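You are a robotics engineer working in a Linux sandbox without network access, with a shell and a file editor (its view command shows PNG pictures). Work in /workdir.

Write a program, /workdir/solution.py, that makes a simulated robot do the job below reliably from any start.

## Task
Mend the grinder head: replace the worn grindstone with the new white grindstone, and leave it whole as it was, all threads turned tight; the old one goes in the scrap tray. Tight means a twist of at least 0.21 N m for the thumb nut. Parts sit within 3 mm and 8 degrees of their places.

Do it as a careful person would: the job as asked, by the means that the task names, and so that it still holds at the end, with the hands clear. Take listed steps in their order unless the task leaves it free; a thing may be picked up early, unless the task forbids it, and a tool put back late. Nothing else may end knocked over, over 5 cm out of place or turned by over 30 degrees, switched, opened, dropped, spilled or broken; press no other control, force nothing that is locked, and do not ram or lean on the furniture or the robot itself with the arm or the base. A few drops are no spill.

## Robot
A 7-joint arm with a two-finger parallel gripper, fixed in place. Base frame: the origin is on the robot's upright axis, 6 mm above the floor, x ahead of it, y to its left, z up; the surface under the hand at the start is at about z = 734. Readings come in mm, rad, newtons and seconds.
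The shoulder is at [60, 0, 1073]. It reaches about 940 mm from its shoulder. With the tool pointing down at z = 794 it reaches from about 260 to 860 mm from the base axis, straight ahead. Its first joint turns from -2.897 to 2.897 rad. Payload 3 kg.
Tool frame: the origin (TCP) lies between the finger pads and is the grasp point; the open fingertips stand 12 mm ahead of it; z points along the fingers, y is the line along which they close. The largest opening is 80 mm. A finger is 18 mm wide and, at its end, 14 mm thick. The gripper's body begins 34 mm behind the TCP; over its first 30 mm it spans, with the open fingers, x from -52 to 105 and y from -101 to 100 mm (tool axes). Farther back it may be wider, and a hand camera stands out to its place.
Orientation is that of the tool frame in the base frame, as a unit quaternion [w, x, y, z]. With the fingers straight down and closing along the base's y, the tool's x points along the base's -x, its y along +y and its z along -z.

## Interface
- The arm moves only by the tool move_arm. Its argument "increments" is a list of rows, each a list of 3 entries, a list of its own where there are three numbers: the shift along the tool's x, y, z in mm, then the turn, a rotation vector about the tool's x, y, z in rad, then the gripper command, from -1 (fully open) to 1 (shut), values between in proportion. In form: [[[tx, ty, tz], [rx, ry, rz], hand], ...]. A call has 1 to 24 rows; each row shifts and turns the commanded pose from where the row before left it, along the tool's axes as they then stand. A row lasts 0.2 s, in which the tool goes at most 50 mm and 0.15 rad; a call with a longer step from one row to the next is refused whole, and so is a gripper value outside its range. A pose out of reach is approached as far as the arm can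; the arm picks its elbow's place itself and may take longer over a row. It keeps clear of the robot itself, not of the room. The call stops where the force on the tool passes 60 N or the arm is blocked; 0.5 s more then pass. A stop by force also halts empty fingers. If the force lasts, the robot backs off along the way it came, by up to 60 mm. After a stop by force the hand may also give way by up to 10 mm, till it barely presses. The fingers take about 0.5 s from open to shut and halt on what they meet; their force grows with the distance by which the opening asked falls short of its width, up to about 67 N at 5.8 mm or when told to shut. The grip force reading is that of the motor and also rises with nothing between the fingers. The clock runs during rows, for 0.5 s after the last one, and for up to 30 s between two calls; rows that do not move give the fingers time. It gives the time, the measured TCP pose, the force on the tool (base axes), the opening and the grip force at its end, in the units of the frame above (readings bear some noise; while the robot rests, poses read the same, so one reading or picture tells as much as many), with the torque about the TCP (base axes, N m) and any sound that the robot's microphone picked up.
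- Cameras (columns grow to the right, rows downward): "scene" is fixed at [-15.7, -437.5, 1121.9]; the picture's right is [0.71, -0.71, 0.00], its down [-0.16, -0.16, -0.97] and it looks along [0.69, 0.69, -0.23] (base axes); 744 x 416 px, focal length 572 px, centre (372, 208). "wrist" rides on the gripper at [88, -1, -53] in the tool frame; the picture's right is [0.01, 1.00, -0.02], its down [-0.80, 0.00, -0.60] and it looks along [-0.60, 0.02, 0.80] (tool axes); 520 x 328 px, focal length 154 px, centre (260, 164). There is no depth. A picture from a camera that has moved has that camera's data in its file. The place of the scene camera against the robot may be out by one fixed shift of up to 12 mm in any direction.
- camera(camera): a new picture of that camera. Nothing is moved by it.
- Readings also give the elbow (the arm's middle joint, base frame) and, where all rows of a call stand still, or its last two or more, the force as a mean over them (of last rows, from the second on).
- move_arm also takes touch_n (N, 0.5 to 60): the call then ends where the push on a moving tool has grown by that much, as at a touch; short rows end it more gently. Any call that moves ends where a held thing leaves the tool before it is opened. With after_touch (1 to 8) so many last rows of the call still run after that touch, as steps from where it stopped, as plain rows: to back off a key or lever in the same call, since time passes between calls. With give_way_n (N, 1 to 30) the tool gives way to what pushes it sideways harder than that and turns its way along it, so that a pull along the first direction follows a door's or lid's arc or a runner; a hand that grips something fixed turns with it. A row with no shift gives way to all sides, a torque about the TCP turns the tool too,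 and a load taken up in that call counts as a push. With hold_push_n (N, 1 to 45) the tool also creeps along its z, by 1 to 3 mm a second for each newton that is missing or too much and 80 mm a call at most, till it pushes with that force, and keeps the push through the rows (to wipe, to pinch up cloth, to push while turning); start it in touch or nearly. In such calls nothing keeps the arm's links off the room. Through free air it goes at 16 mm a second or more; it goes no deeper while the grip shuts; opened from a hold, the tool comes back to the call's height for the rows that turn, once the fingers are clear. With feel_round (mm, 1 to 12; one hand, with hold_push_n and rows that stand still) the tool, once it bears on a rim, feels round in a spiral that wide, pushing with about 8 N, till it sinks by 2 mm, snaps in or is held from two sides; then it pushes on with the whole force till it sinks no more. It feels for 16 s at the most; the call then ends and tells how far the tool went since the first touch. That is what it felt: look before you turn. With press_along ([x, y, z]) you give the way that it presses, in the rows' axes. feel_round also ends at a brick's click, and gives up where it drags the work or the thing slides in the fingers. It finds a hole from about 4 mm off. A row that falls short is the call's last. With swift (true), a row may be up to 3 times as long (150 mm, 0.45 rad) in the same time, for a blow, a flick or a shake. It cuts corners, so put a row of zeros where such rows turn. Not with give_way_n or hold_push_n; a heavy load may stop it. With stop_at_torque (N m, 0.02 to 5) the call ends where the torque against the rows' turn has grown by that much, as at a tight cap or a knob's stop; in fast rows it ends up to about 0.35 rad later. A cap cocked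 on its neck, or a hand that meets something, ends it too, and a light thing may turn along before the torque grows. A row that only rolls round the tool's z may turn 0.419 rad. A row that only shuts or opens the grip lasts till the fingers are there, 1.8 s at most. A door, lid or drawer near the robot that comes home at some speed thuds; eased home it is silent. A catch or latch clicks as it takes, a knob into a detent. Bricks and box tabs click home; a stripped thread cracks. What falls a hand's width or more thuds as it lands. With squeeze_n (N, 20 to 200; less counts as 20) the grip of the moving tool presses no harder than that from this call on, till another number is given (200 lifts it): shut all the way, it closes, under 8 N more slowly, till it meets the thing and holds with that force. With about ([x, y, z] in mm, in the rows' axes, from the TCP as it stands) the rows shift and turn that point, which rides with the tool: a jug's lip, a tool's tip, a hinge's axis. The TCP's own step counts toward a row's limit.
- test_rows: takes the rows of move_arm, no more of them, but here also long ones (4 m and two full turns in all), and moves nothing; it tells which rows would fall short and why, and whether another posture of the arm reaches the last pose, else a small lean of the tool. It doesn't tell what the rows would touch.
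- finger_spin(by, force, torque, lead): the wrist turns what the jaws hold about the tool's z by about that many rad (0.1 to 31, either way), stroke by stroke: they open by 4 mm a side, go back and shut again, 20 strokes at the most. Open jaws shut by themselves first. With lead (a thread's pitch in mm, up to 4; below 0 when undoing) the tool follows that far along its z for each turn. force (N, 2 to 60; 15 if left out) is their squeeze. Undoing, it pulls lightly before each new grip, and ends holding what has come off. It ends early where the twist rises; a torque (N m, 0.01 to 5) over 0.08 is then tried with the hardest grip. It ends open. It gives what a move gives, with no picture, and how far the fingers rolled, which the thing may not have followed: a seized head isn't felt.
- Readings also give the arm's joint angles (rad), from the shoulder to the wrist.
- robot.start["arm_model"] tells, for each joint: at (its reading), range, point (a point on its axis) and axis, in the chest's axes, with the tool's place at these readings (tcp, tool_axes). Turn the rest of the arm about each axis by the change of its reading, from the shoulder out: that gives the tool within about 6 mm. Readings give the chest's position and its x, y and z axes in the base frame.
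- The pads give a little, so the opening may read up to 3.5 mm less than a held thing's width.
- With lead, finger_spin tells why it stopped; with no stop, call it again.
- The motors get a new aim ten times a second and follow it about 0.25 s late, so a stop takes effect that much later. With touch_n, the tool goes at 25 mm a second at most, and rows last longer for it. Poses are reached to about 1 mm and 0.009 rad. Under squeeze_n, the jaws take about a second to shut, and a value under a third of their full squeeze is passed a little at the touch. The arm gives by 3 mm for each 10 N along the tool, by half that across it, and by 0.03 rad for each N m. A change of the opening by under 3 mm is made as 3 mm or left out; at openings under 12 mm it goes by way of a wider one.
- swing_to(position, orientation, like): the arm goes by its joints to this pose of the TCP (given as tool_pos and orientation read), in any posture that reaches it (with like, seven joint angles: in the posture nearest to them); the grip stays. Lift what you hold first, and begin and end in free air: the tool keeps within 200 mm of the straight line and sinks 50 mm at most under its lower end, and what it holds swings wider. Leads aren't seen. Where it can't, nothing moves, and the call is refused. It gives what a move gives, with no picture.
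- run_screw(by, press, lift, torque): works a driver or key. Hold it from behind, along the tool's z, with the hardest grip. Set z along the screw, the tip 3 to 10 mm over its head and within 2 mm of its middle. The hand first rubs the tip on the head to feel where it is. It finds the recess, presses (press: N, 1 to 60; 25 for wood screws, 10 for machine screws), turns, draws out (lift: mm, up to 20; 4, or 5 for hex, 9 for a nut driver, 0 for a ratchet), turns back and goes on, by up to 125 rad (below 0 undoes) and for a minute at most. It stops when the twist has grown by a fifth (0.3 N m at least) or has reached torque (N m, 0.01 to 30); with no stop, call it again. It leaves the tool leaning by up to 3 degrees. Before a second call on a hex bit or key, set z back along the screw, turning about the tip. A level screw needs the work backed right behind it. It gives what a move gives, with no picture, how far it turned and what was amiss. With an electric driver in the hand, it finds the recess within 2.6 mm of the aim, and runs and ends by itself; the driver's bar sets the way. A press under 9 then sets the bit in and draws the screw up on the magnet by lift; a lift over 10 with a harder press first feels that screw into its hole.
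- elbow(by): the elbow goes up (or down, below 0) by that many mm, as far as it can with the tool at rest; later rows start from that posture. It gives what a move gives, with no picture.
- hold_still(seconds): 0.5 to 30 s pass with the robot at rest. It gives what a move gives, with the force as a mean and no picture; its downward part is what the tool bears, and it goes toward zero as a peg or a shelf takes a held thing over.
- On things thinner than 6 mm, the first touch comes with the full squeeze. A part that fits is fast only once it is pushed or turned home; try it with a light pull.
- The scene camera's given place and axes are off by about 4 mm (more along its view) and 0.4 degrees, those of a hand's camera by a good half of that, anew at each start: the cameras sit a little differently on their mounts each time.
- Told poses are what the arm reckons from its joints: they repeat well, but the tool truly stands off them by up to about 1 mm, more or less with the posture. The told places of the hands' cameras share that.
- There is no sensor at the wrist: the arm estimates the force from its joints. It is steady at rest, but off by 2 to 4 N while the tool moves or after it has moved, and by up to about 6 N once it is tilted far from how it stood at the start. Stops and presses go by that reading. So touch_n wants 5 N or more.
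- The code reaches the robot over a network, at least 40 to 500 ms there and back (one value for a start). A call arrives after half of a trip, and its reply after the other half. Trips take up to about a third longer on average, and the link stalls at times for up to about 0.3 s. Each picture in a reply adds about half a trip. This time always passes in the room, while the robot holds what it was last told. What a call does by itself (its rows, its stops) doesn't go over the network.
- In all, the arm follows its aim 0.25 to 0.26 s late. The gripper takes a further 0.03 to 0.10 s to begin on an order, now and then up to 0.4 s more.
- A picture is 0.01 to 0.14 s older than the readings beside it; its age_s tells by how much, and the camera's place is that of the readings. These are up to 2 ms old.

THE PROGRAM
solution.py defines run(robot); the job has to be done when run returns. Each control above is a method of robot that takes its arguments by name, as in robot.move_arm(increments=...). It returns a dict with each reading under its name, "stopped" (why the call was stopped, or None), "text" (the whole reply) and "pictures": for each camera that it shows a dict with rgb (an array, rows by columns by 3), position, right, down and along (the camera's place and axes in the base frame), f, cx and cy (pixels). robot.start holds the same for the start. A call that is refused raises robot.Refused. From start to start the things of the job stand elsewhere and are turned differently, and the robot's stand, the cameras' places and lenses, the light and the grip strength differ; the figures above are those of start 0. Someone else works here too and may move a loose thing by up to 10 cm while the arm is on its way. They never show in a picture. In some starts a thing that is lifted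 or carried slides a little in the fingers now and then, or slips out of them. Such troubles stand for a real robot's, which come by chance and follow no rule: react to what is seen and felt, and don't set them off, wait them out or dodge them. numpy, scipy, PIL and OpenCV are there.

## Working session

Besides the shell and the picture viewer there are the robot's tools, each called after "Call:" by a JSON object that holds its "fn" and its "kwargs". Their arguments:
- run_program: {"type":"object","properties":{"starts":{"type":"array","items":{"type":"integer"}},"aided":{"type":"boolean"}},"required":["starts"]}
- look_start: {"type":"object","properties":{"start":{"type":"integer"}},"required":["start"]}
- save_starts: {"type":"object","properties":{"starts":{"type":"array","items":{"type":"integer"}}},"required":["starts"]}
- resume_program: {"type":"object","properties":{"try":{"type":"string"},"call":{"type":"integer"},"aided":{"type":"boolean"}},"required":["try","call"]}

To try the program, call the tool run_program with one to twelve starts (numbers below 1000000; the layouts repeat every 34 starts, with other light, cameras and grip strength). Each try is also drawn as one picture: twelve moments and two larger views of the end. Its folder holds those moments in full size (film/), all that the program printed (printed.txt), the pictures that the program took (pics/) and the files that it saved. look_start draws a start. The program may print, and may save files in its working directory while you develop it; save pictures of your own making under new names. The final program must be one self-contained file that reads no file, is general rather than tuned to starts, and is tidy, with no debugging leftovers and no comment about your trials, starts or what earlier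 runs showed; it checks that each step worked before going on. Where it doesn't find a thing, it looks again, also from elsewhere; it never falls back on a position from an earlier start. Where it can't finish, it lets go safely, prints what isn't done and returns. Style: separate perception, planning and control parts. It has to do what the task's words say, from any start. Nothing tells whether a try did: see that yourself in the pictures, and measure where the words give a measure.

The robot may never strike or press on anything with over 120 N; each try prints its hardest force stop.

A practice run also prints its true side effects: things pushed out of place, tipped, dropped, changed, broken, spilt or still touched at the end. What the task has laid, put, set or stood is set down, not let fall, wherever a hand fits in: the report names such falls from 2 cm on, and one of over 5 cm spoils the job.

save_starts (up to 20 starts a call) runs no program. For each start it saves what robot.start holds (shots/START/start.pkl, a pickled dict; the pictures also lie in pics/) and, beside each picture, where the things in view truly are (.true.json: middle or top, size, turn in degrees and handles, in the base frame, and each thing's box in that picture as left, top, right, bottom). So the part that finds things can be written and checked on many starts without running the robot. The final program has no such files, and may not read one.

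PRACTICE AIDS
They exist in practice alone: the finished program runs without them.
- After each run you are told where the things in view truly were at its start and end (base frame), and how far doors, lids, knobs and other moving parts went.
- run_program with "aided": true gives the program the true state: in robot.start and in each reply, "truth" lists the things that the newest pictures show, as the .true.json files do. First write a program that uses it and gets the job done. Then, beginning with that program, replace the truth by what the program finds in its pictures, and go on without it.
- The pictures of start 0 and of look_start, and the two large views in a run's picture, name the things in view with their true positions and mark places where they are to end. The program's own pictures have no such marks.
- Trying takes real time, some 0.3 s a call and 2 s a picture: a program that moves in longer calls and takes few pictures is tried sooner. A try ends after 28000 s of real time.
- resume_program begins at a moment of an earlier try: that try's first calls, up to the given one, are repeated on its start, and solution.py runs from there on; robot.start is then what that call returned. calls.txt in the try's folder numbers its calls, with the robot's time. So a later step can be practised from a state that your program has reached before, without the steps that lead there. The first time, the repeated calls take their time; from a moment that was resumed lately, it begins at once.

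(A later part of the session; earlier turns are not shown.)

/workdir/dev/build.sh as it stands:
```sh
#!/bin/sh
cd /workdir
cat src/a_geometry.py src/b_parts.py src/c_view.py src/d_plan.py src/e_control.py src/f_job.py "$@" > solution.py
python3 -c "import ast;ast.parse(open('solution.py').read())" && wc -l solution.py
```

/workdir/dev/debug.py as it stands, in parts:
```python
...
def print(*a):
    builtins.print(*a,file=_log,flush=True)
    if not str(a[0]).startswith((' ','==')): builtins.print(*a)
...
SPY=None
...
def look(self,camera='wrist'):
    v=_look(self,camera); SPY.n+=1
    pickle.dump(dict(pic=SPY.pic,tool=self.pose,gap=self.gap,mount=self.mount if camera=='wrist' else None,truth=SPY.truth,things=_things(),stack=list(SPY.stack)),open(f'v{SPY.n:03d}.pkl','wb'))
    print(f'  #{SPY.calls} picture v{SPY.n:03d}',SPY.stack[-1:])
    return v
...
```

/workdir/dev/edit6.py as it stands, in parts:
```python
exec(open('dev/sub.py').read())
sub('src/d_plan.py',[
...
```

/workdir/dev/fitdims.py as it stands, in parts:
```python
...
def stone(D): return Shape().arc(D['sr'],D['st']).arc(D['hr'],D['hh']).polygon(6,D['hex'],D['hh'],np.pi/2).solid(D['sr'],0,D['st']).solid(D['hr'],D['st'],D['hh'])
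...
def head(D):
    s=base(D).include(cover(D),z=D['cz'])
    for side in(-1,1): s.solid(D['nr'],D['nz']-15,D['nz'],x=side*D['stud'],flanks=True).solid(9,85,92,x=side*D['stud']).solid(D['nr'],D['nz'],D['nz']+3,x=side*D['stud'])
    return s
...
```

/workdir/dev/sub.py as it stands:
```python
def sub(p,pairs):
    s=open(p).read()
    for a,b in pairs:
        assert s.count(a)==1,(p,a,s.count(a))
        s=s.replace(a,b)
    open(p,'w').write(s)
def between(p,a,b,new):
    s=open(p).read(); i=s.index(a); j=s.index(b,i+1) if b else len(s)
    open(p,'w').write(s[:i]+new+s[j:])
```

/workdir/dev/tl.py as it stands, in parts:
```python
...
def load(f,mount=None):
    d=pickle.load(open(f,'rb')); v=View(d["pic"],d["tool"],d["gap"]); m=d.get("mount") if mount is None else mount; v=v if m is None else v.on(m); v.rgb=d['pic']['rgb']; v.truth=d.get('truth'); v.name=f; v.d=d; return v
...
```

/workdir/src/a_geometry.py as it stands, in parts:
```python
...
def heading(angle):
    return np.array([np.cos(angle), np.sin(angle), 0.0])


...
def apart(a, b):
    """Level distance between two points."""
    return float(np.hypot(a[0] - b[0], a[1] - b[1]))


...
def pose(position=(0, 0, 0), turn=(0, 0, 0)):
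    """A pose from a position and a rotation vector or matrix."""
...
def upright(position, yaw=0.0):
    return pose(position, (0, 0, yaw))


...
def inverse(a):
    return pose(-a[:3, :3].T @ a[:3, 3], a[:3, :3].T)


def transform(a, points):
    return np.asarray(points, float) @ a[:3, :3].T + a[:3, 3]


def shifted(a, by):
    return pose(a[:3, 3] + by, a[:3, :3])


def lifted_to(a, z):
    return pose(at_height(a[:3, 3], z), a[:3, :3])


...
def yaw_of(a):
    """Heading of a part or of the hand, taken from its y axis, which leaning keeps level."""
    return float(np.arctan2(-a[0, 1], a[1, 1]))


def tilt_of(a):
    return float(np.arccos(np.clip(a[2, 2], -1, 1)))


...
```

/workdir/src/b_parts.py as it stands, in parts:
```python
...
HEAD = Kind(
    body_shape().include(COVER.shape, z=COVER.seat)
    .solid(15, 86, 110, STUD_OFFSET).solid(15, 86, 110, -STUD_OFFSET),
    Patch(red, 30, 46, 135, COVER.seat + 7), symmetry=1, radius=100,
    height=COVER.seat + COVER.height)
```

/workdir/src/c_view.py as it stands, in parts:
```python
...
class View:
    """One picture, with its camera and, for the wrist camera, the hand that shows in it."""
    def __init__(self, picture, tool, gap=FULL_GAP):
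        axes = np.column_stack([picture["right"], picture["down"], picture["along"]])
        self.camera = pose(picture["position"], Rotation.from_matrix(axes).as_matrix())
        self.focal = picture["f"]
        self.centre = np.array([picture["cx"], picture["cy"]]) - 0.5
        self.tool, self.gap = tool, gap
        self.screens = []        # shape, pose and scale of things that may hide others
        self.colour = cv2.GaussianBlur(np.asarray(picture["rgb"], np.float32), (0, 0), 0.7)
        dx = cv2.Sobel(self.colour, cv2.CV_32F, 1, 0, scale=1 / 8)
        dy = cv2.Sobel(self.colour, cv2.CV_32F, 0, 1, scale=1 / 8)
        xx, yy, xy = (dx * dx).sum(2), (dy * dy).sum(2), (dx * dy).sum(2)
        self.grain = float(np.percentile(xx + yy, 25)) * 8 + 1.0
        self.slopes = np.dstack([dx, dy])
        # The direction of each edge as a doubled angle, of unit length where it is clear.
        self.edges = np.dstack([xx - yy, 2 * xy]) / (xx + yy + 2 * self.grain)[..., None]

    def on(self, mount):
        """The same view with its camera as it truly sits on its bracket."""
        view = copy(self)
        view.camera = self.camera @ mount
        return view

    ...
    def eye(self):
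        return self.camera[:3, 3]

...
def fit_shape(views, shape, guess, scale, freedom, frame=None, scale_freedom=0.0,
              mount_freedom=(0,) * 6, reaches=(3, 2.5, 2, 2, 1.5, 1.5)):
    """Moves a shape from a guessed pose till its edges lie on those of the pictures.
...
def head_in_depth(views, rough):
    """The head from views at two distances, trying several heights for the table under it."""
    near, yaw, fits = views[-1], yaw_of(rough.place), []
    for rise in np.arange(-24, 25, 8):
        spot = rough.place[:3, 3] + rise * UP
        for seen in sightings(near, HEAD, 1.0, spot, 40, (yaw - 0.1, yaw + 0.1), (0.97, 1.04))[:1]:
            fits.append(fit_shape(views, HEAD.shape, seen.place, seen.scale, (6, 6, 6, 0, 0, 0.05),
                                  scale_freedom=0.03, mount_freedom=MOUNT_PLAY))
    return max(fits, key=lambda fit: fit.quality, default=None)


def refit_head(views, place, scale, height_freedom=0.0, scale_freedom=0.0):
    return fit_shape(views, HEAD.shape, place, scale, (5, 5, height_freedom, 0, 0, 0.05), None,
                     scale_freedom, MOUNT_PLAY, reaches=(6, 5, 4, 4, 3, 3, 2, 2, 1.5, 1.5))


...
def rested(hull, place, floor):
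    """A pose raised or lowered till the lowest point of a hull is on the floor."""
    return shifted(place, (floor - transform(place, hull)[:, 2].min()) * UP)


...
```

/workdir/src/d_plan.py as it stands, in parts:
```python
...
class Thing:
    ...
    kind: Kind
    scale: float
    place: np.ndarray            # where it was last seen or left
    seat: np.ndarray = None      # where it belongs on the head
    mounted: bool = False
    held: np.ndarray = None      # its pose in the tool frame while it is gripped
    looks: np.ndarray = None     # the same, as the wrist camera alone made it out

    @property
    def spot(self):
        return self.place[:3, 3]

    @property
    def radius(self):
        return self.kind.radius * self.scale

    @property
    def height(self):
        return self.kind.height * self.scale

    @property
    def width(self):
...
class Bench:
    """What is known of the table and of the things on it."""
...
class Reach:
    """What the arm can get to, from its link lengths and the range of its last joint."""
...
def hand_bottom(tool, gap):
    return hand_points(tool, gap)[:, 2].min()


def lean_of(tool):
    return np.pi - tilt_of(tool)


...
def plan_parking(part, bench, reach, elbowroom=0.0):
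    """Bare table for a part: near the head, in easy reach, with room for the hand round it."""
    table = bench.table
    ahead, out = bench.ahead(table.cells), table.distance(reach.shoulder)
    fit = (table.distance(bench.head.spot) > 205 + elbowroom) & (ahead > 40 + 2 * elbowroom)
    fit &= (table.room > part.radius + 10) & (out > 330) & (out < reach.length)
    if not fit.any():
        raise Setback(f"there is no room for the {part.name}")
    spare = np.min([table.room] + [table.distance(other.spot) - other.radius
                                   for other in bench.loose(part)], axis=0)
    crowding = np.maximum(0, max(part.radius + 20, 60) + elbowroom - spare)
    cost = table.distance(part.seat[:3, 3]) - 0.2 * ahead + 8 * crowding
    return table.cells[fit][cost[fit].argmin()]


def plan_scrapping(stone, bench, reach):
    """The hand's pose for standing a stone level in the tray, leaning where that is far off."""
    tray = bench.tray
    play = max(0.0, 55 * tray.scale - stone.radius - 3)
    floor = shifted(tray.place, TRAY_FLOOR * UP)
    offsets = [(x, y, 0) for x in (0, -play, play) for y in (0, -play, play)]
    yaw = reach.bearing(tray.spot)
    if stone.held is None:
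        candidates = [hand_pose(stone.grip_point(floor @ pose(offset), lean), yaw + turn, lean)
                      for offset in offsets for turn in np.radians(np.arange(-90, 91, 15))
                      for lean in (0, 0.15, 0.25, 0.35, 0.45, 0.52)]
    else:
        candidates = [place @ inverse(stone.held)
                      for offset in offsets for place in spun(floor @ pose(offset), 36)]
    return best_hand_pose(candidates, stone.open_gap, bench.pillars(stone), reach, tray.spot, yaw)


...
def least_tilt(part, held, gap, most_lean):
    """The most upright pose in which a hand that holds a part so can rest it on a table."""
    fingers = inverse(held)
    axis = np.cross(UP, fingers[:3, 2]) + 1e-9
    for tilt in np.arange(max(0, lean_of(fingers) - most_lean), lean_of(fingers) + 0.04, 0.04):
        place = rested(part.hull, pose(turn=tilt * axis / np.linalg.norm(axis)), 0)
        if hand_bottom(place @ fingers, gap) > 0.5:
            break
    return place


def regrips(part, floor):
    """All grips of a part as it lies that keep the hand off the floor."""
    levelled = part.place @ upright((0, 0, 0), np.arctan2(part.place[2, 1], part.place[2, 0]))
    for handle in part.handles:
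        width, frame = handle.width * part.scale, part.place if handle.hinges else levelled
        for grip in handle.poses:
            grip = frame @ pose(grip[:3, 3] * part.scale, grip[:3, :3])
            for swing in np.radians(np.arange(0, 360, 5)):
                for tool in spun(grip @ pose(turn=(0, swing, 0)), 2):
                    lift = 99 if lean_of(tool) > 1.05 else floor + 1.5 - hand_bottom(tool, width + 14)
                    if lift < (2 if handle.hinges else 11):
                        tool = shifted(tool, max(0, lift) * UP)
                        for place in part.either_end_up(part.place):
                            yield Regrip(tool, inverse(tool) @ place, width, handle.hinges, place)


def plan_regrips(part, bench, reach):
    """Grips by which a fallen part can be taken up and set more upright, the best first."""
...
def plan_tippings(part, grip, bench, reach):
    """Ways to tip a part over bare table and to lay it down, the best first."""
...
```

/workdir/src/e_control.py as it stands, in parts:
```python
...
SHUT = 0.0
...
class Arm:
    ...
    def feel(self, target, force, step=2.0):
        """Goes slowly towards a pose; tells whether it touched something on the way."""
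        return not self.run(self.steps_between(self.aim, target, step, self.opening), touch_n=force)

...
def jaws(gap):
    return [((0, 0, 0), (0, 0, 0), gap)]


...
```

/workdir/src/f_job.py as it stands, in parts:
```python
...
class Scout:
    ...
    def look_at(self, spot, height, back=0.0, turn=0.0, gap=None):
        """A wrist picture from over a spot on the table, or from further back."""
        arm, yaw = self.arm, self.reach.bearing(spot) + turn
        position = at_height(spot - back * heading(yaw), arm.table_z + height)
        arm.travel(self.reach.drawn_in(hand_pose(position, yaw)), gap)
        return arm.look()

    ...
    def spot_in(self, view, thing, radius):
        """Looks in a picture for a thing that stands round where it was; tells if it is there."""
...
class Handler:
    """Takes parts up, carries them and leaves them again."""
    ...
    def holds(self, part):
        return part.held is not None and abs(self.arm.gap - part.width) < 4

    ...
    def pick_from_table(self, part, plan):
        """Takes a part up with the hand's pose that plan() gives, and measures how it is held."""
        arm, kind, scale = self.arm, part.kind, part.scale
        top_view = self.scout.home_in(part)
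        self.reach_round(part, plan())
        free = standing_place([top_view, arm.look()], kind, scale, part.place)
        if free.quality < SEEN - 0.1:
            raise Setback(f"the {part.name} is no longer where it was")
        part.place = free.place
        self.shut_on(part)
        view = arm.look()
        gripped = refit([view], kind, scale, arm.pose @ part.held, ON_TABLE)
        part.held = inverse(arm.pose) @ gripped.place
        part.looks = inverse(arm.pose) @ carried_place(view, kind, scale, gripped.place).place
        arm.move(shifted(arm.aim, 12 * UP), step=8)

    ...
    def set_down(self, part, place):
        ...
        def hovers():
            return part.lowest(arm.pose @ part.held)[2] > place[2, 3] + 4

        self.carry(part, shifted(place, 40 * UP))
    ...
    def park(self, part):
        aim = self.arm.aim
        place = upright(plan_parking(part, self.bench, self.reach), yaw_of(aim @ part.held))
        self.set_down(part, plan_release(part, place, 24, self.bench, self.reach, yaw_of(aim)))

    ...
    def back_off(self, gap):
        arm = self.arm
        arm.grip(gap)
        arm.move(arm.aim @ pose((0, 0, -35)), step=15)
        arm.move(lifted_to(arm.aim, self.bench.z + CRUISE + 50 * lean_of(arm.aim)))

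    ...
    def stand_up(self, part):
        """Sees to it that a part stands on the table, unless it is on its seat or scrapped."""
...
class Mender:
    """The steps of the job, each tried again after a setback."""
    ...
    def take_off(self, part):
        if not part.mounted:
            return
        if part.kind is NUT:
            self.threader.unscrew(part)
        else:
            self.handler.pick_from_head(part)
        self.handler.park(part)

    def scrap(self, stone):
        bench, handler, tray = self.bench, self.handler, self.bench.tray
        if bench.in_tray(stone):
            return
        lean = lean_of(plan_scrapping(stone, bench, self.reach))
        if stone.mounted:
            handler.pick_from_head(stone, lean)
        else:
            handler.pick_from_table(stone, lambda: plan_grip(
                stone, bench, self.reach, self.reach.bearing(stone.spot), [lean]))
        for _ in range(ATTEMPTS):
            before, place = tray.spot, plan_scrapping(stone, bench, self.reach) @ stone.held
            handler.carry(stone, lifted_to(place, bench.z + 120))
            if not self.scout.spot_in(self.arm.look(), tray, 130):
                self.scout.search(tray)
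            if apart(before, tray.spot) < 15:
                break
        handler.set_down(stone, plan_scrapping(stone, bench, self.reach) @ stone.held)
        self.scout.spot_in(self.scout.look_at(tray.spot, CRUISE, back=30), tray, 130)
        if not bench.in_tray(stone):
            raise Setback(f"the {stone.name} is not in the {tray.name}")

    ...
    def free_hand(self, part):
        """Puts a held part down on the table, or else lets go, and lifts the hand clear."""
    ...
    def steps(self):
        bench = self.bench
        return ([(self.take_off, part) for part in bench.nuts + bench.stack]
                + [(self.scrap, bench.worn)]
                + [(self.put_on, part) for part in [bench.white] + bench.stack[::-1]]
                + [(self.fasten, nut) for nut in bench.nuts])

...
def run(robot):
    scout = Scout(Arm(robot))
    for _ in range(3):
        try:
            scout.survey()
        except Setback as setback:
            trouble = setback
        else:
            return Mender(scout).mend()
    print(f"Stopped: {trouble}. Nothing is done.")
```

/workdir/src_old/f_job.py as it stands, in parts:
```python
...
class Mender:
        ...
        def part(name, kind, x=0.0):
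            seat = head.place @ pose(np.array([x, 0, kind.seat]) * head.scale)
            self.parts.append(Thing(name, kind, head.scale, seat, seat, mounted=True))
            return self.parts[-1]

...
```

```bash
cd /workdir; wc -l src/*; grep -h "HEAD" runs/021*/log.txt | cut -c1-260; echo; grep -A22 "park(right" runs/021_start21/log.txt | cut -c1-220 | head -60; grep -B12 "park(right" runs/021_start21/log.txt | cut -c1-220 | head -14
```

```text
  229 src/a_geometry.py
  163 src/b_parts.py
  373 src/c_view.py
  377 src/d_plan.py
  141 src/e_control.py
  566 src/f_job.py
 1849 total
   HEAD [539.32 584.5  738.11] yaw -43.4 tilt 0.0 0.9722 q 0.65 mount [-0.13  0.17 -4.4 ] [-5.12  1.34 -4.76] [([539.0, 366.0, 749.0], [735.0, 763.0]), ([539.0, 584.0, 836.0], [811.0, 860.0])]
   HEAD [538.29 583.78 739.59] yaw -43.2 tilt 0.0 0.9741 q 0.62 mount [-0.71 -0.89 -3.49] [-6.22  4.4  -0.61] [([539.0, 366.0, 749.0], [735.0, 763.0]), ([539.0, 584.0, 836.0], [811.0, 860.0])]
   HEAD [538.19 583.79 734.8 ] yaw -43.2 tilt 0.0 0.975 q 0.6 mount [-0.48 -2.64  0.18] [-3.75  4.61 -2.77] [([539.0, 366.0, 749.0], [735.0, 763.0]), ([539.0, 584.0, 836.0], [811.0, 860.0])]
   HEAD [553.58 612.33 745.09] yaw -41.9 tilt 0.0 1.0078 q 0.66 mount [-0.16 -0.23  0.83] [-3.15  6.24 -0.12] [([497.0, 430.0, 763.0], [749.0, 778.0]), ([554.0, 608.0, 852.0], [827.0, 877.0])]
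   HEAD [554.38 608.11 748.07] yaw -40.9 tilt 0.0 1.0205 q 0.65 mount [-4.55 -0.62 -6.33] [-3.89  7.87 -5.89] [([497.0, 430.0, 763.0], [749.0, 778.0]), ([554.0, 608.0, 852.0], [827.0, 877.0])]
   HEAD [554.19 608.04 749.1 ] yaw -41.1 tilt 0.0 0.9938 q 0.58 mount [-4.54 -1.81 -0.8 ] [-5.66  8.93 -4.69] [([497.0, 430.0, 763.0], [749.0, 778.0]), ([554.0, 608.0, 852.0], [827.0, 877.0])]
   HEAD [585.42 537.76 725.33] yaw -48.3 tilt 0.0 1.0022 q 0.63 mount [-0.06 -0.5   5.32] [-0.61 -1.03 -2.98] [([690.0, 408.0, 749.0], [734.0, 763.0]), ([583.0, 538.0, 837.0], [812.0, 862.0])]
   HEAD [582.32 538.12 724.98] yaw -47.6 tilt 0.0 1.0174 q 0.62 mount [ 2.11 -1.43 -2.95] [0.84 0.61 0.76] [([690.0, 408.0, 749.0], [734.0, 763.0]), ([583.0, 538.0, 837.0], [812.0, 862.0])]
   HEAD [582.34 538.05 734.6 ] yaw -48.0 tilt 0.0 0.9953 q 0.55 mount [ 2.12  2.45 -5.53] [-1.29  1.48  3.27] [([690.0, 408.0, 749.0], [734.0, 763.0]), ([583.0, 538.0, 837.0], [812.0, 862.0])]
   HEAD [558.42 585.29 745.99] yaw -45.5 tilt 0.0 0.999 q 0.64 mount [ 0.04  0.28 -4.55] [-8.46  1.46 -5.55] [([539.0, 322.0, 752.0], [738.0, 767.0]), ([559.0, 590.0, 842.0], [817.0, 868.0])]
   HEAD [559.62 590.12 742.2 ] yaw -45.5 tilt 0.0 1.0098 q 0.61 mount [2.11 1.52 1.17] [-8.26  0.95  0.11] [([539.0, 322.0, 752.0], [738.0, 767.0]), ([559.0, 590.0, 842.0], [817.0, 868.0])]
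   HEAD [559.58 590.59 738.5 ] yaw -46.0 tilt 0.0 1.0109 q 0.52 mount [ 1.25 -1.55  3.08] [-11.8    4.23   3.06] [([539.0, 322.0, 752.0], [738.0, 767.0]), ([560.0, 591.0, 842.0], [817.0, 868.0])]

== park(right thumb nut) call 81
  #82 t210.2 carry n10 p[609.2, 331.4, 786.1] y159.0 l0 F[-0.5, 1.0, 0.3] Mz-0.15 g28.9/61.5 
  #83 picture v009 ['update_hold']
   hold update q 0.65 d [ 3.31  0.03 -4.96] rot deg [0.05 0.65 9.55]
   SLID right thumb nut [611.14 330.32 778.93] yaw -57.6 tilt 0.5
     T thumb nut [608.0, 331.0, 784.0] 125.0 0 [774.0, 795.0]
  #84 t213.1 set_down n8 p[605.9, 331.6, 749.2] y168.5 l0 F[0.3, 0.7, 0.0] Mz-0.14 g28.9/61.7 
  #85 t214.7 set_down n8 p[606.0, 331.5, 746.8] y168.5 l0 F[0.2, 0.5, 1.2] Mz-0.14 g28.9/61.2 stopped in row 4: the force on the tool changed by as much as was asked; the commanded pose now lies on the row's line, as far
  #86 picture v010 ['update_hold']
   hold update q 0.44 d [ 0.06 -0.08 -0.71] rot deg [ 0.   -0.62 -0.34]
   held right thumb nut [608.04 330.76 739.61] yaw -48.1 tilt 0.1
     T thumb nut [605.0, 332.0, 745.0] 135.0 0 [735.0, 756.0]
!! SETBACK set_down(right thumb nut) something is in the way of the right thumb nut
== free_hand(right thumb nut) call 86
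== park(right thumb nut) call 86
  #87 t218.4 carry n11 p[515.7, 342.0, 781.9] y168.5 l0 F[0.0, 0.1, 1.1] Mz-0.11 g28.9/61.5 
  #88 picture v011 ['update_hold']
   hold update q 0.61 d [ 0.2  -0.18 -0.03] rot deg [ 0.   -0.38 -1.53]
   held right thumb nut [517.75 341.26 774.71] yaw -48.1 tilt 0.2
     T thumb nut [514.0, 342.0, 780.0] 135.0 0 [770.0, 791.0]
  #89 t221.2 set_down n7 p[515.6, 342.5, 749.9] y168.5 l0 F[0.2, 0.0, 0.9] Mz0.02 g28.9/62.0 
  #90 t222.8 set_down n9 p[516.0, 342.4, 747.0] y168.5 l0 F[0.0, 0.5, 1.2] Mz-0.15 g28.9/61.7 stopped in row 4: the force on the tool changed by as much as was asked; the commanded pose now lies on the row's line, as far
  #91 picture v012 ['update_hold']
   hold update q 0.48 d [ 0.04 -0.07 -0.45] rot deg [ 0.   -0.97 -0.69]
   held right thumb nut [518.04 341.66 739.81] yaw -48.1 tilt 0.1
     T thumb nut [515.0, 342.0, 745.0] 135.0 0 [735.0, 756.0]
!! SETBACK set_down(right thumb nut) something is in the way of the right thumb nut
== free_hand(right thumb nut) call 91
== park(right thumb nut) call 91
  #92 t226.5 carry n11 p[436.2, 392.8, 782.0] y138.8 l0 F[-0.5, -0.3, 0.1] Mz-0.18 g28.9/62.0 
  #93 picture v013 ['update_hold']
   hold update q 0.67 d [0.11 0.15 0.39] rot deg [ 0.   -0.99 -0.44]
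   held right thumb nut [437.61 391.14 774.81] yaw -77.8 tilt 0.2
     T thumb nut [435.0, 393.0, 780.0] 105.0 0 [769.0, 790.0]
  #94 t229.3 set_down n7 p[435.8, 392.6, 749.8] y138.5 l1 F[-0.2, 0.1, 0.3] Mz-0.1 g28.9/61.3 
  #95 t230.9 set_down n8 p[435.5, 392.3, 747.2] y138.4 l1 F[-0.1, 0.6, 0.1] Mz-0.22 g28.9/61.8 stopped in row 4: the force on the tool changed by as much as was asked; the commanded pose now lies on the row's line, as fa
  #96 picture v014 ['update_hold']
   hold update q 0.6 d [ 0.08 -0.34 -0.4 ] rot deg [ 0.   -1.19 -2.41]
   held right thumb nut [436.86 390.64 740.  ] yaw -78.2 tilt 0.2
     T thumb nut [435.0, 393.0, 746.0] 105.0 0 [735.0, 756.0]
!! SETBACK set_down(right thumb nut) something is in the way of the right thumb nut
== free_hand(right thumb nut) call 96
== park(right thumb nut) call 96
  #97 t235.8 carry n17 p[692.6, 303.1, 782.1] y138.4 l0 F[-0.7, 0.5, 0.2] Mz-0.31 g28.9/61.4 
  #98 picture v015 ['update_hold']
   hold update q 0.65 d [0.14 0.11 0.06] rot deg [ 0.   -0.39 -0.65]
   held right thumb nut [693.97 301.44 774.91] yaw -78.2 tilt 0.1
     T thumb nut [691.0, 304.0, 780.0] 105.0 0 [769.0, 791.0]
  #99 t238.6 set_down n7 p[692.1, 303.6, 749.8] y138.4 l0 F[-1.4, 0.8, 0.7] Mz-0.03 g28.9/62.1 
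  #100 t240.2 set_down n8 p[692.0, 303.4, 747.1] y138.4 l0 F[-2.2, 0.0, 1.2] Mz0.02 g28.9/62.2 stopped in row 4: the force on the tool changed by as much as was asked; the commanded pose now lies on the row's line, as fa
  #101 picture v016 ['update_hold']
   hold update q 0.56 d [ 0.2  -0.24 -0.45] rot deg [ 0.   -0.8  -1.71]
   held right thumb nut [693.37 301.74 739.91] yaw -78.2 tilt 0.1
     T thumb nut [691.0, 304.0, 745.0] 105.0 0 [735.0, 756.0]
!! SETBACK set_down(right thumb nut) something is in the way of the right thumb nut
== free_hand(right thumb nut) call 101
== park(right thumb nut) call 101
  #102 t244.1 carry n12 p[557.0, 258.4, 780.7] y138.4 l0 F[-1.1, 0.6, -0.4] Mz0.01 g28.9/62.0 
  #103 picture v017 ['update_hold']
   hold update q 0.64 d [-0.05 -0.09 -0.72] rot deg [ 0.   -1.47 -1.24]
  #70 t184.2 regrip n12 p[629.6, 486.1, 838.4] y-21.0 l0 F[-1.3, 0.2, -0.5] Mz-0.29 g28.9/62.5 
  #71 t186.7 unscrew n8 p[630.4, 485.6, 838.9] y159.0 l0 F[2.1, -1.1, 0.9] Mz-0.27 g28.9/62.1 
  #72 t187.8 is_threaded n1 p[630.4, 485.6, 838.9] y159.1 l0 F[7.8, 4.3, -8.7] Mz-0.3 g28.9/61.8 
  #73 t188.8 is_threaded n1 p[630.4, 485.6, 838.9] y159.1 l0 F[4.6, 1.6, -0.4] Mz-0.3 g28.9/61.6 
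  #74 t193.3 regrip n12 p[629.4, 486.1, 838.4] y-21.1 l0 F[-0.5, 1.0, -0.2] Mz-0.36 g28.9/62.2 
  #75 t195.7 unscrew n8 p[630.7, 485.1, 839.3] y159.5 l0 F[1.3, -0.3, 0.9] Mz-0.27 g28.9/61.4 
  #76 t196.8 is_threaded n1 p[630.7, 485.1, 839.3] y159.4 l0 F[7.0, 4.7, -8.2] Mz-0.27 g28.9/61.9 
  #77 t197.8 is_threaded n1 p[630.7, 485.1, 839.3] y159.3 l0 F[3.6, 1.8, 0.3] Mz-0.27 g28.9/61.5 
  #78 t202.5 regrip n12 p[629.3, 486.1, 839.0] y-21.0 l0 F[-3.7, 0.5, 0.8] Mz-0.16 g28.9/61.7 
  #79 t205.0 unscrew n8 p[630.6, 485.5, 839.9] y159.0 l0 F[1.7, 0.5, -0.8] Mz-0.09 g28.9/61.8 
  #80 t206.0 is_threaded n1 p[630.3, 485.4, 844.0] y159.0 l0 F[1.6, 0.2, -1.4] Mz-0.33 g28.9/62.5 
  #81 t207.2 draw_off n2 p[630.2, 485.7, 852.3] y159.0 l0 F[-0.6, 0.4, -0.9] Mz-0.29 g28.9/61.3 
== park(right thumb nut) call 81
--
```

```bash
cd /workdir && grep -h "EXAMINE\|RIGHTING\|SETBACK\|standing q\|SLID" runs/021_start{19,20,22}/log.txt | cut -c1-220; echo; grep -B14 -A12 "did not take" runs/021_start22/log.txt | cut -c1-220; echo;  grep -B14 -A6 "out of the arm" runs/021_start19/log.txt | cut -c1-220
```

```text
   SLID left thumb nut [327.6  591.84 771.12] yaw -50.1 tilt 1.0
   SLID right thumb nut [649.95 410.88 773.53] yaw -41.6 tilt 0.4
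!! SETBACK carry(cover) the arm was stopped on its way
   EXAMINE cover | 10 13 | 394.6 436.3 734.8 | q 0.63 [381.7 429.7 759. ] 0 true [([381.0, 430.0, 759.0], 0)] cpu 18
   SLID upper plate [215.32 570.97 772.59] yaw -43.0 tilt 0.5
   SLID auger [449.69 300.62 771.41] yaw -27.5 tilt 1.2
!! SETBACK scrap(worn grindstone) a place is out of the arm's reach
   SLID worn grindstone [655.8  334.87 767.01] yaw -83.9 tilt 1.8
   EXAMINE worn grindstone | 18 21 | 654.6 335.7 734.8 | q 0.64 [654.7 335.7 748.1] 0 true [([655.0, 336.0, 749.0], 0)] cpu 8
   standing q 0.72 [655.97 336.33 732.07] yaw -90.4 tilt 0.0 moved [ 0.83  0.71 -2.73]
   SLID worn grindstone [399.3  734.   778.76] yaw -62.2 tilt 0.8
   standing q 0.72 [540.16 366.58 732.22] yaw -25.2 tilt 0.0 moved [ 0.07  0.38 -2.58]
   standing q 0.68 [450.63 302.85 732.35] yaw -29.4 tilt 0.0 moved [ 0.01  0.69 -2.45]
   standing q 0.65 [215.59 572.44 731.8 ] yaw -43.3 tilt 0.0 moved [ 0.71  0.06 -3.  ]
!! SETBACK reach_round(cover) the fingers met something at the cover
   EXAMINE cover | 41 44 | 382.4 430.1 734.8 | q 0.13 [390.5 410.7 784.5] 95 true [([448.0, 387.0, 759.0], 0)] cpu 17
   EXAMINE cover | 46 49 | 394.8 440.9 734.8 | q 0.14 [413.7 420.8 769.8] 125 true [([448.0, 387.0, 759.0], 0)] cpu 18
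   EXAMINE cover | 50 53 | 454.8 385.9 734.8 | q 0.65 [448.4 386.5 759.1] 0 true [([448.0, 387.0, 759.0], 0)] cpu 19
   standing q 0.66 [449.08 387.38 732.46] yaw -47.4 tilt 0.0 moved [ 0.1   0.18 -2.34]
   standing q 0.69 [333.69 590.94 732.71] yaw -41.8 tilt 0.0 moved [ 0.25 -0.1  -2.09]
   standing q 0.74 [650.58 411.93 732.88] yaw -39.0 tilt 0.0 moved [ 0.28 -0.08 -1.92]
   SLID right thumb nut [634.04 417.46 787.57] yaw -43.2 tilt 1.6
   SLID cover [589.28 307.55 790.28] yaw -40.4 tilt 0.7
   SLID upper plate [132.92 659.71 785.99] yaw -39.0 tilt 0.8
!! SETBACK carry(auger) the arm was stopped on its way
   EXAMINE auger | 12 15 | 461.9 517.0 749.1 | q 0.21 [471.6 488.7 767.7] 57 true [([360.0, 362.0, 766.0], 0)] cpu 5
   EXAMINE auger | 17 20 | 358.5 362.6 749.1 | q 0.64 [359.4 361.7 766.9] 1 true [([360.0, 362.0, 766.0], 0)] cpu 5
   SLID worn grindstone [333.21 669.46 792.96] yaw -21.9 tilt 0.9
   standing q 0.79 [497.49 429.24 749.39] yaw -62.3 tilt 0.0 moved [-0.14 -0.03  0.29]
   standing q 0.8 [359.88 361.61 749.04] yaw -1.8 tilt 0.0 moved [-0.16  0.32 -0.06]
   standing q 0.58 [135.1  663.59 748.45] yaw -41.4 tilt 0.0 moved [-0.05 -0.05 -0.65]
!! SETBACK carry(upper plate) the arm was stopped on its way
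   EXAMINE upper plate | 35 38 | 134.7 662.5 749.1 | q 0.75 [133.1 665.4 764.2] 0 true [([133.0, 666.0, 764.0], 0)] cpu 19
   standing q 0.64 [133.47 664.86 748.99] yaw 137.4 tilt 0.0 moved [-0.38 -0.04 -0.11]
   standing q 0.65 [589.38 308.11 749.37] yaw -41.5 tilt 0.0 moved [-0.38 -0.14  0.27]
   standing q 0.5 [368.35 513.56 749.15] yaw -22.9 tilt 0.0 moved [-0.05  0.46  0.05]
   standing q 0.51 [633.68 417.3  748.9 ] yaw -47.3 tilt 0.0 moved [ 0.07  0.74 -0.2 ]
   SLID left thumb nut [374.95 490.41 773.18] yaw -22.1 tilt 0.2
   SLID right thumb nut [631.02 394.74 776.02] yaw -35.6 tilt 0.6
   SLID cover [707.51 306.99 776.41] yaw -45.6 tilt 0.8
   SLID upper plate [147.14 681.2  775.65] yaw -46.0 tilt 1.1
   SLID auger [438.66 418.72 777.21] yaw -46.0 tilt 0.5
   SLID worn grindstone [360.86 649.05 779.21] yaw -19.7 tilt 0.5
   standing q 0.61 [540.24 322.23 735.26] yaw -11.0 tilt 0.0 moved [ 0.59 -0.22 -3.24]
   standing q 0.76 [445.   424.01 735.05] yaw -45.5 tilt 0.0 moved [ 1.06  0.08 -3.45]
   standing q 0.54 [147.15 683.88 735.17] yaw -45.7 tilt 0.0 moved [ 0.98 -0.01 -3.33]
   standing q 0.44 [708.62 308.14 735.1 ] yaw -45.9 tilt 0.0 moved [ 0.46  0.29 -3.4 ]
   standing q 0.57 [379.61 491.67 735.33] yaw -16.7 tilt 0.0 moved [ 0.72  0.72 -3.17]
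!! SETBACK screw_on(left thumb nut) the left thumb nut did not take the thread
   EXAMINE left thumb nut | 45 48 | 376.8 491.3 738.5 | q 0.83 [375.7 492.6 747.9] 1 true [([375.0, 492.0, 749.0], 0), ([625.0, 398.0, 749.0], 0)] cpu 4
   standing q 0.6 [375.64 492.87 735.57] yaw -141.5 tilt 0.0 moved [ 0.62  0.55 -2.93]
   standing q 0.71 [626.12 398.49 735.14] yaw -40.2 tilt 0.0 moved [ 0.79  0.26 -3.36]

  #230 picture v042 ['pick_from_table']
   hold pick_f q 0.51 d [-0.3  -0.    0.11] rot deg [-0.   -1.13 -0.  ]
  #231 t508.1 pick_from_table n2 p[379.3, 490.2, 766.1] y-169.0 l0 F[-0.1, 0.2, -1.6] Mz-0.09 g29.2/52.7 
== screw_on(left thumb nut) call 231
  #232 t511.3 carry n12 p[509.7, 641.5, 870.6] y161.0 l0 F[-1.5, -1.2, -0.5] Mz0.05 g29.2/52.3 
  #233 picture v043 ['update_hold']
   hold update q 0.7 d [ 0.28 -0.06  0.32] rot deg [ 0.   -0.1   0.04]
   held left thumb nut [510.03 642.25 851.83] yaw -48.8 tilt 0.1
     T thumb nut [510.0, 642.0, 865.0] 88.0 1 [854.0, 876.0]
  #234 t513.0 slide_on n2 p[509.8, 641.4, 863.3] y161.0 l0 F[-1.6, -0.7, 0.3] Mz0.09 g29.2/52.5 
  #235 t515.1 slide_on n6 p[509.2, 641.7, 854.7] y161.0 l0 F[-1.4, -0.5, 0.2] Mz0.06 g29.2/52.4 stopped in row 6: the force on the tool changed by as much as was asked; the commanded pose now lies on the row's line, as f
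  #236 t516.1 screw_on n1 p[509.2, 641.7, 854.7] y161.0 l0 F[-2.0, -1.3, 3.0] Mz0.04 g29.2/51.9 
  #237 t521.6 screw_on n23 p[510.2, 641.7, 852.5] y-19.2 l1 F[0.1, -3.4, -1.5] Mz-0.03 g29.2/52.7 
  #238 t522.6 is_threaded n1 p[509.4, 643.0, 857.4] y-18.9 l0 F[-1.2, 0.5, -0.7] Mz0.0 g29.2/52.7 
!! SETBACK screw_on(left thumb nut) the left thumb nut did not take the thread
== free_hand(left thumb nut) call 238
== park(left thumb nut) call 238
  #239 t525.6 carry n11 p[377.2, 492.1, 798.0] y-18.9 l0 F[-1.1, 0.2, 0.3] Mz0.09 g29.0/51.9 
  #240 picture v044 ['update_hold']
   hold update q 0.68 d [ 0.26 -0.05  1.05] rot deg [ 0.   -0.52  1.22]
   held left thumb nut [376.82 491.28 779.23] yaw 131.4 tilt 0.3
     T thumb nut [375.0, 492.0, 792.0] -95.0 1 [781.0, 803.0]
  #241 t528.4 set_down n7 p[377.0, 492.0, 765.7] y-19.2 l0 F[-0.8, -1.0, 1.0] Mz-0.05 g29.0/51.6 
  #242 t531.1 set_down n9 p[377.2, 492.0, 754.3] y-19.2 l0 F[-1.2, -0.7, 0.3] Mz0.11 g29.0/51.9 stopped in row 9: the force on the tool changed by as much as was asked; the commanded pose now lies on the row's line, as f
   LETGO left thumb nut [376.83 491.25 735.53] yaw 131.0 tilt 0.2 vs seat [-133.01 -150.86  -89.61] over table -2.97
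  #243 t532.1 let_go n1 p[377.2, 491.9, 754.3] y-19.2 l0 F[-1.1, -0.5, -0.5] Mz0.12 g45.0/0.0 
  #244 t533.3 let_go n2 p[376.5, 491.3, 780.4] y-19.2 l0 F[-1.0, 0.1, -1.2] Mz0.01 g45.0/0.1 

  #135 t364.4 let_go n1 p[449.6, 301.1, 759.4] y60.7 l1 F[0.8, -0.5, -1.4] Mz0.25 g43.7/0.0 
  #136 t365.9 let_go n2 p[448.8, 300.5, 791.2] y60.7 l1 F[1.6, 0.3, -1.7] Mz0.07 g43.7/0.1 
== scrap(worn grindstone) call 136
== pick_from_head(worn grindstone) call 136
  #137 t371.4 reach_round n12 p[538.8, 584.1, 838.5] y46.9 l0 F[0.4, 0.9, -0.9] Mz-0.02 g39.8/0.0 
  #138 t373.4 reach_round n5 p[538.6, 583.6, 813.5] y46.9 l0 F[-0.3, -0.6, 0.3] Mz-0.09 g39.8/0.0 
  #139 t375.4 shut_on n2 p[538.5, 583.5, 813.1] y46.9 l0 F[-0.1, -0.1, -0.1] Mz-0.1 g23.8/39.8 
  #140 t379.1 draw_off n13 p[538.5, 583.4, 876.7] y46.9 l0 F[-1.9, 0.3, -3.3] Mz-0.11 g23.8/39.6 
== carry(worn grindstone) call 140
  #141 t382.3 carry n9 p[397.8, 714.2, 879.6] y6.5 l0 F[0.0, 0.5, -2.3] Mz0.08 g23.8/38.7 
  #142 picture v016 ['scrap']
   sightings [(0.42, 401, 727), (0.33, 402, 728), (0.19, 400, 729)]
   spot scrap tray True [401.45 727.26 734.8 ] yaw -44.7 tilt 0.0 moved 6.3
     T scrap tray [405.0, 725.0, 750.0] -44.0 0 [735.0, 765.0]
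!! SETBACK scrap(worn grindstone) a place is out of the arm's reach
== free_hand(worn grindstone) call 142
== park(worn grindstone) call 142
  #143 t388.8 carry n20 p[654.6, 334.7, 800.0] y6.5 l0 F[-0.7, -0.8, -2.1] Mz0.01 g23.8/39.3 
  #144 picture v017 ['update_hold']
   hold update q 0.73 d [-1.3   0.02  7.04] rot deg [-0.   -1.89  0.36]
   SLID worn grindstone [655.8  334.87 767.01] yaw -83.9 tilt 1.8
```

```bash
cd /workdir && cat > dev/edit7.py <<'E'
exec(open('dev/sub.py').read())
sub('src/c_view.py',[
('''        self.camera = pose(picture["position"], Rotation.from_matrix(axes).as_matrix())
''','''        self.camera = self.told = pose(picture["position"], Rotation.from_matrix(axes).as_matrix())
'''),
('view.camera = self.camera @ mount','view.camera = self.told @ mount'),
('''scale_freedom=0.0):
    return fit_shape(views, HEAD''','''scale_freedom=0.0):
    """A close fit of the head, and with it of the camera's mount."""
    views = [view.on(np.eye(4)) for view in views]
    return fit_shape(views, HEAD'''),
('''    near, yaw, fits = views[-1], yaw_of(rough.place), []
''','''    views = [view.on(np.eye(4)) for view in views]
    near, yaw, fits = views[-1], yaw_of(rough.place), []
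''')])
sub('src/d_plan.py',[
('''    if stone.held is None:
        candidates''','''    if stone.held is None:
        floor = shifted(floor, 15 * heading(yaw))             # keeps some reach in hand
        candidates''')])
sub('src/f_job.py',[
('''        part.held = inverse(arm.pose) @ gripped.place
''','''        part.held = inverse(arm.pose) @ lifted_to(gripped.place, self.bench.z)
'''),
('> place[2, 3] + 4\n','> place[2, 3] + 5.5\n'),
('''            if not self.scout.spot_in(self.arm.look(), tray, 130):
''','''            view = self.arm.look()
            view.screens = [(stone.kind.shape, self.arm.pose @ stone.held, stone.scale)]
            if not self.scout.spot_in(view, tray, 130):
'''),
('''                self.handler.park(part)
            elif arm.gap > 3:
''','''                for _ in range(3):
                    with suppress(Setback):
                        return self.handler.park(part)
            if arm.gap > 3:
'''),
])
E
python3 dev/edit7.py && dev/build.sh dev/debug.py && sed -n '/def free_hand/,/def persist/p' src/f_job.py
```

```text
1969 solution.py
    def free_hand(self, part):
        """Puts a held part down on the table, or else lets go, and lifts the hand clear."""
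        arm = self.arm
        if part.held is not None and not part.mounted:
            part.place = arm.pose @ part.held
            if self.handler.holds(part) and tilt_of(part.place) < 0.4:
                for _ in range(3):
                    with suppress(Setback):
                        return self.handler.park(part)
            if arm.gap > 3:
                arm.feel(lifted_to(arm.aim, self.bench.z), 8, step=5)
        part.held = None
        self.handler.back_off(max(part.open_gap, arm.gap))

    def persist(self, step, part):
```

```bash
cd /workdir && cat > dev/edit8.py <<'E'
exec(open('dev/sub.py').read())
between('src/f_job.py','    def free_hand(','    def persist(','''    def free_hand(self, part):
        """Puts a carried part down, if need be right where it is, and lifts the hand clear."""
        arm, handler = self.arm, self.handler
        for _ in range(3):
            if part.carried and handler.holds(part) and tilt_of(arm.pose @ part.held) < 0.4:
                with suppress(Setback):
                    handler.park(part)
        if part.carried:
            part.place = arm.pose @ part.held
            if arm.gap > 3:
                arm.feel(lifted_to(arm.aim, self.bench.z), 8, step=5)
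        part.held = None
        handler.back_off(max(part.open_gap, arm.gap))

''')
sub('src/d_plan.py',[('''    @property
    def hull(self):''','''    @property
    def carried(self):
        return self.held is not None and not self.mounted

    @property
    def hull(self):''')])
E
python3 dev/edit8.py
cat > dev/x_drop.py <<'E'

# practice harness: lets parts go in mid-carry so that the recovery can be tested
_rng=np.random.default_rng()
DROPS={}
def _wanted(step,part): return 1
_carry=Handler.carry
def carry(self,part,place):
    step=SPY.stack[0]; key=(step,part.name); arm=self.arm
    if step=='free_hand' or DROPS.get(key,0)>=_wanted(step,part) or apart(arm.aim[:3,3],place[:3,3])<60: return _carry(self,part,place)
    DROPS[key]=DROPS.get(key,0)+1
    real=arm.run
    def run_(steps,**k):
        arm.run=real
        n=int(_rng.integers(1,max(2,len(steps)-1)))
        if _rng.random()<0.5: n=int(_rng.integers(0,3)) if step in('take_off','scrap') else len(steps)-int(_rng.integers(2,6))
        real(steps[:n]+[(a,b,part.width+9) for a,b,_ in steps[n:n+2]]); real(jaws(SHUT))
        print('DROP',part.name,step,'at',transform(inverse(self.bench.head.place),(arm.pose@part.held)[:3,3]).round()); return False
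    arm.run=run_
    _carry(self,part,place)
Handler.carry=carry
def mend(self):
    for step,part in self.steps():
        try: self.persist(step,part)
        except Setback as e:
            print('FAILED',step.__name__,part.name,e)
            if step.__name__=='put_on': break
    self.scout.look_at(self.bench.head.spot, 300, back=120)
Mender.mend=mend
def persist(self, step, part):
    fails=0
    for attempt in range(8):
        try:
            if attempt:
                self.free_hand(part)
                if not part.mounted:
                    fails+=1; self.handler.stand_up(part); fails-=1
            return step(part)
        except Setback as setback:
            trouble = setback
            if fails>=2 or 'not found' in str(setback) or 'cannot be gripped' in str(setback): break
    self.free_hand(part)
    raise trouble
Mender.persist=persist
E
dev/build.sh dev/debug.py dev/x_drop.py
cat > dev/t12.py <<'E'
# offline check of the righting planner
import pickle,time,sys
for f in ('a_geometry','b_parts','c_view','d_plan'): exec(open(f'/workdir/src/{f}.py').read())
np.set_printoptions(suppress=True,precision=2,linewidth=200)
def bench_of(run,n):
    d=pickle.load(open(f'{run}/v{n:03d}.pkl','rb')); o=pickle.load(open(f'{run}/v001.pkl','rb'))
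    H=d['things'][-1]; b=Bench(Thing('head',HEAD,H['scale'],H['place']),View(o['pic'],o['tool'],o['gap']).on(d['mount']))
    for t,s in zip(b.things,d['things']): t.place,t.mounted,t.scale=s['place'],s['mounted'],s['scale']
    return b,Reach(pickle.load(open(f'{run}/start.pkl','rb')))
if __name__=='__main__':
  b,reach=bench_of('runs/021_start19',20)
  for part,tilt in ((b.nuts[0],180),(b.nuts[0],90),(b.stack[2],90),(b.stack[1],180),(b.stack[0],180),(b.stack[0],119),(b.white,149),(b.white,180),(b.white,8)):
    old=part.place
    part.place=rested(part.hull,upright(old[:3,3],1.0)@pose(turn=(np.radians(tilt),0,0)),b.z)
    t0=time.time(); gs=plan_regrips(part,b,reach); t1=time.time()
    if gs:
        g=gs[0]; tp=plan_tippings(part,g,b,reach)
        print(part.name,tilt,len(gs),'lean',np.degrees(lean_of(g.tool)).round(),g.tool[2,:2],'z',(g.tool[2,3]-b.z).round(1),'w',round(g.width),'landing',np.degrees(tilt_of(g.landing)).round(),len(tp),round(t1-t0,1),round(time.time()-t1,1))
        if tp: print('    ',[(round(t[2,3]-b.z),round(np.degrees(lean_of(t))),round(np.degrees(tilt_of(t@g.held)))) for t in tp[0][0]+tp[0][1]])
    else: print(part.name,tilt,'none')
    part.place=old
E
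python3 dev/t12.py
```

```text
2016 solution.py
left thumb nut 180 413 lean 25.0 [-0.42 -0.  ] z 16.2 w 28 landing 101.0 6 5.8 0.2
     [(28, 25, 180), (31, 9, 164), (33, 7, 148), (33, 23, 132), (31, 39, 116), (28, 54, 101)]
left thumb nut 90 74 lean 30.0 [ 0.5 -0. ] z 16.4 w 28 landing 23.0 7 1.2 0.2
     [(28, 30, 90), (30, 17, 77), (30, 3, 63), (30, 10, 50), (31, 24, 36), (30, 37, 23)]
auger 90 192 lean 30.0 [-0.5  0. ] z 16.4 w 28 landing 0.0 13 2.4 0.3
     [(28, 30, 90), (34, 12, 72), (38, 6, 54), (40, 24, 36), (39, 42, 18), (37, 60, 0)]
upper plate 180 56 lean 55.0 [0.82 0.  ] z 20.3 w 22 landing 59.0 2 0.8 0.2
     [(32, 55, 180), (76, 31, 156), (126, 7, 132), (155, 18, 107), (160, 42, 83), (142, 66, 59), (115, 52, 73), (97, 37, 88), (77, 23, 102), (53, 9, 116), (29, 0, 125), (14, 0, 125)]
cover 180 58 lean 60.0 [0.87 0.  ] z 44.9 w 22 landing 54.0 2 1.1 0.2
     [(57, 60, 180), (94, 35, 155), (129, 10, 130), (157, 16, 104), (159, 41, 79), (135, 66, 54), (108, 52, 68), (90, 37, 83), (71, 23, 97), (49, 9, 111), (27, 0, 120), (14, 0, 120)]
cover 119 10 lean 55.0 [ 0.8  -0.15] z 32.1 w 55 landing 14.0 5 0.3 0.2
     [(44, 55, 119), (59, 34, 98), (70, 14, 77), (73, 11, 56), (69, 31, 35), (57, 51, 14)]
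white grindstone 149 none
white grindstone 180 none
white grindstone 8 360 lean 8.0 [-0.14  0.  ] z 32.0 w 23 landing 0.0 19 4.3 0.3
     [(44, 8, 8), (43, 6, 6), (42, 5, 5), (41, 3, 3), (40, 2, 2), (39, 0, 0)]
```

```bash
cd /workdir && cat > dev/edit9.py <<'E'
exec(open('dev/sub.py').read())
sub('src/d_plan.py',[('if hand_bottom(place @ fingers, gap) > 0.5:','if hand_bottom(place @ fingers, gap) > -1:'),
('(out < reach.length)','(out < reach.length - 3 * elbowroom)'),
('np.arange(0, 360, 5)):\n                for tool','np.arange(0, 360, 4)):\n                for tool')])
E
python3 dev/edit9.py; python3 dev/t12.py | grep -v "^    "; dev/build.sh dev/debug.py dev/x_drop.py
```

```text
left thumb nut 180 520 lean 24.0 [-0.41 -0.  ] z 16.1 w 28 landing 102.0 19 6.8 0.4
left thumb nut 90 87 lean 26.0 [ 0.44 -0.  ] z 16.2 w 28 landing 28.0 19 1.3 0.4
auger 90 234 lean 30.0 [-0.5  0. ] z 16.4 w 28 landing 0.0 18 2.5 0.4
upper plate 180 71 lean 56.0 [0.83 0.  ] z 20.3 w 22 landing 58.0 10 0.9 0.4
cover 180 72 lean 60.0 [0.87 0.  ] z 44.9 w 22 landing 54.0 9 1.1 0.3
cover 119 14 lean 51.0 [0.72 0.3 ] z 39.8 w 55 landing 20.0 18 0.3 0.3
white grindstone 149 none
white grindstone 180 none
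white grindstone 8 440 lean 8.0 [-0.14  0.  ] z 32.0 w 23 landing 0.0 19 4.4 0.3
2016 solution.py
```

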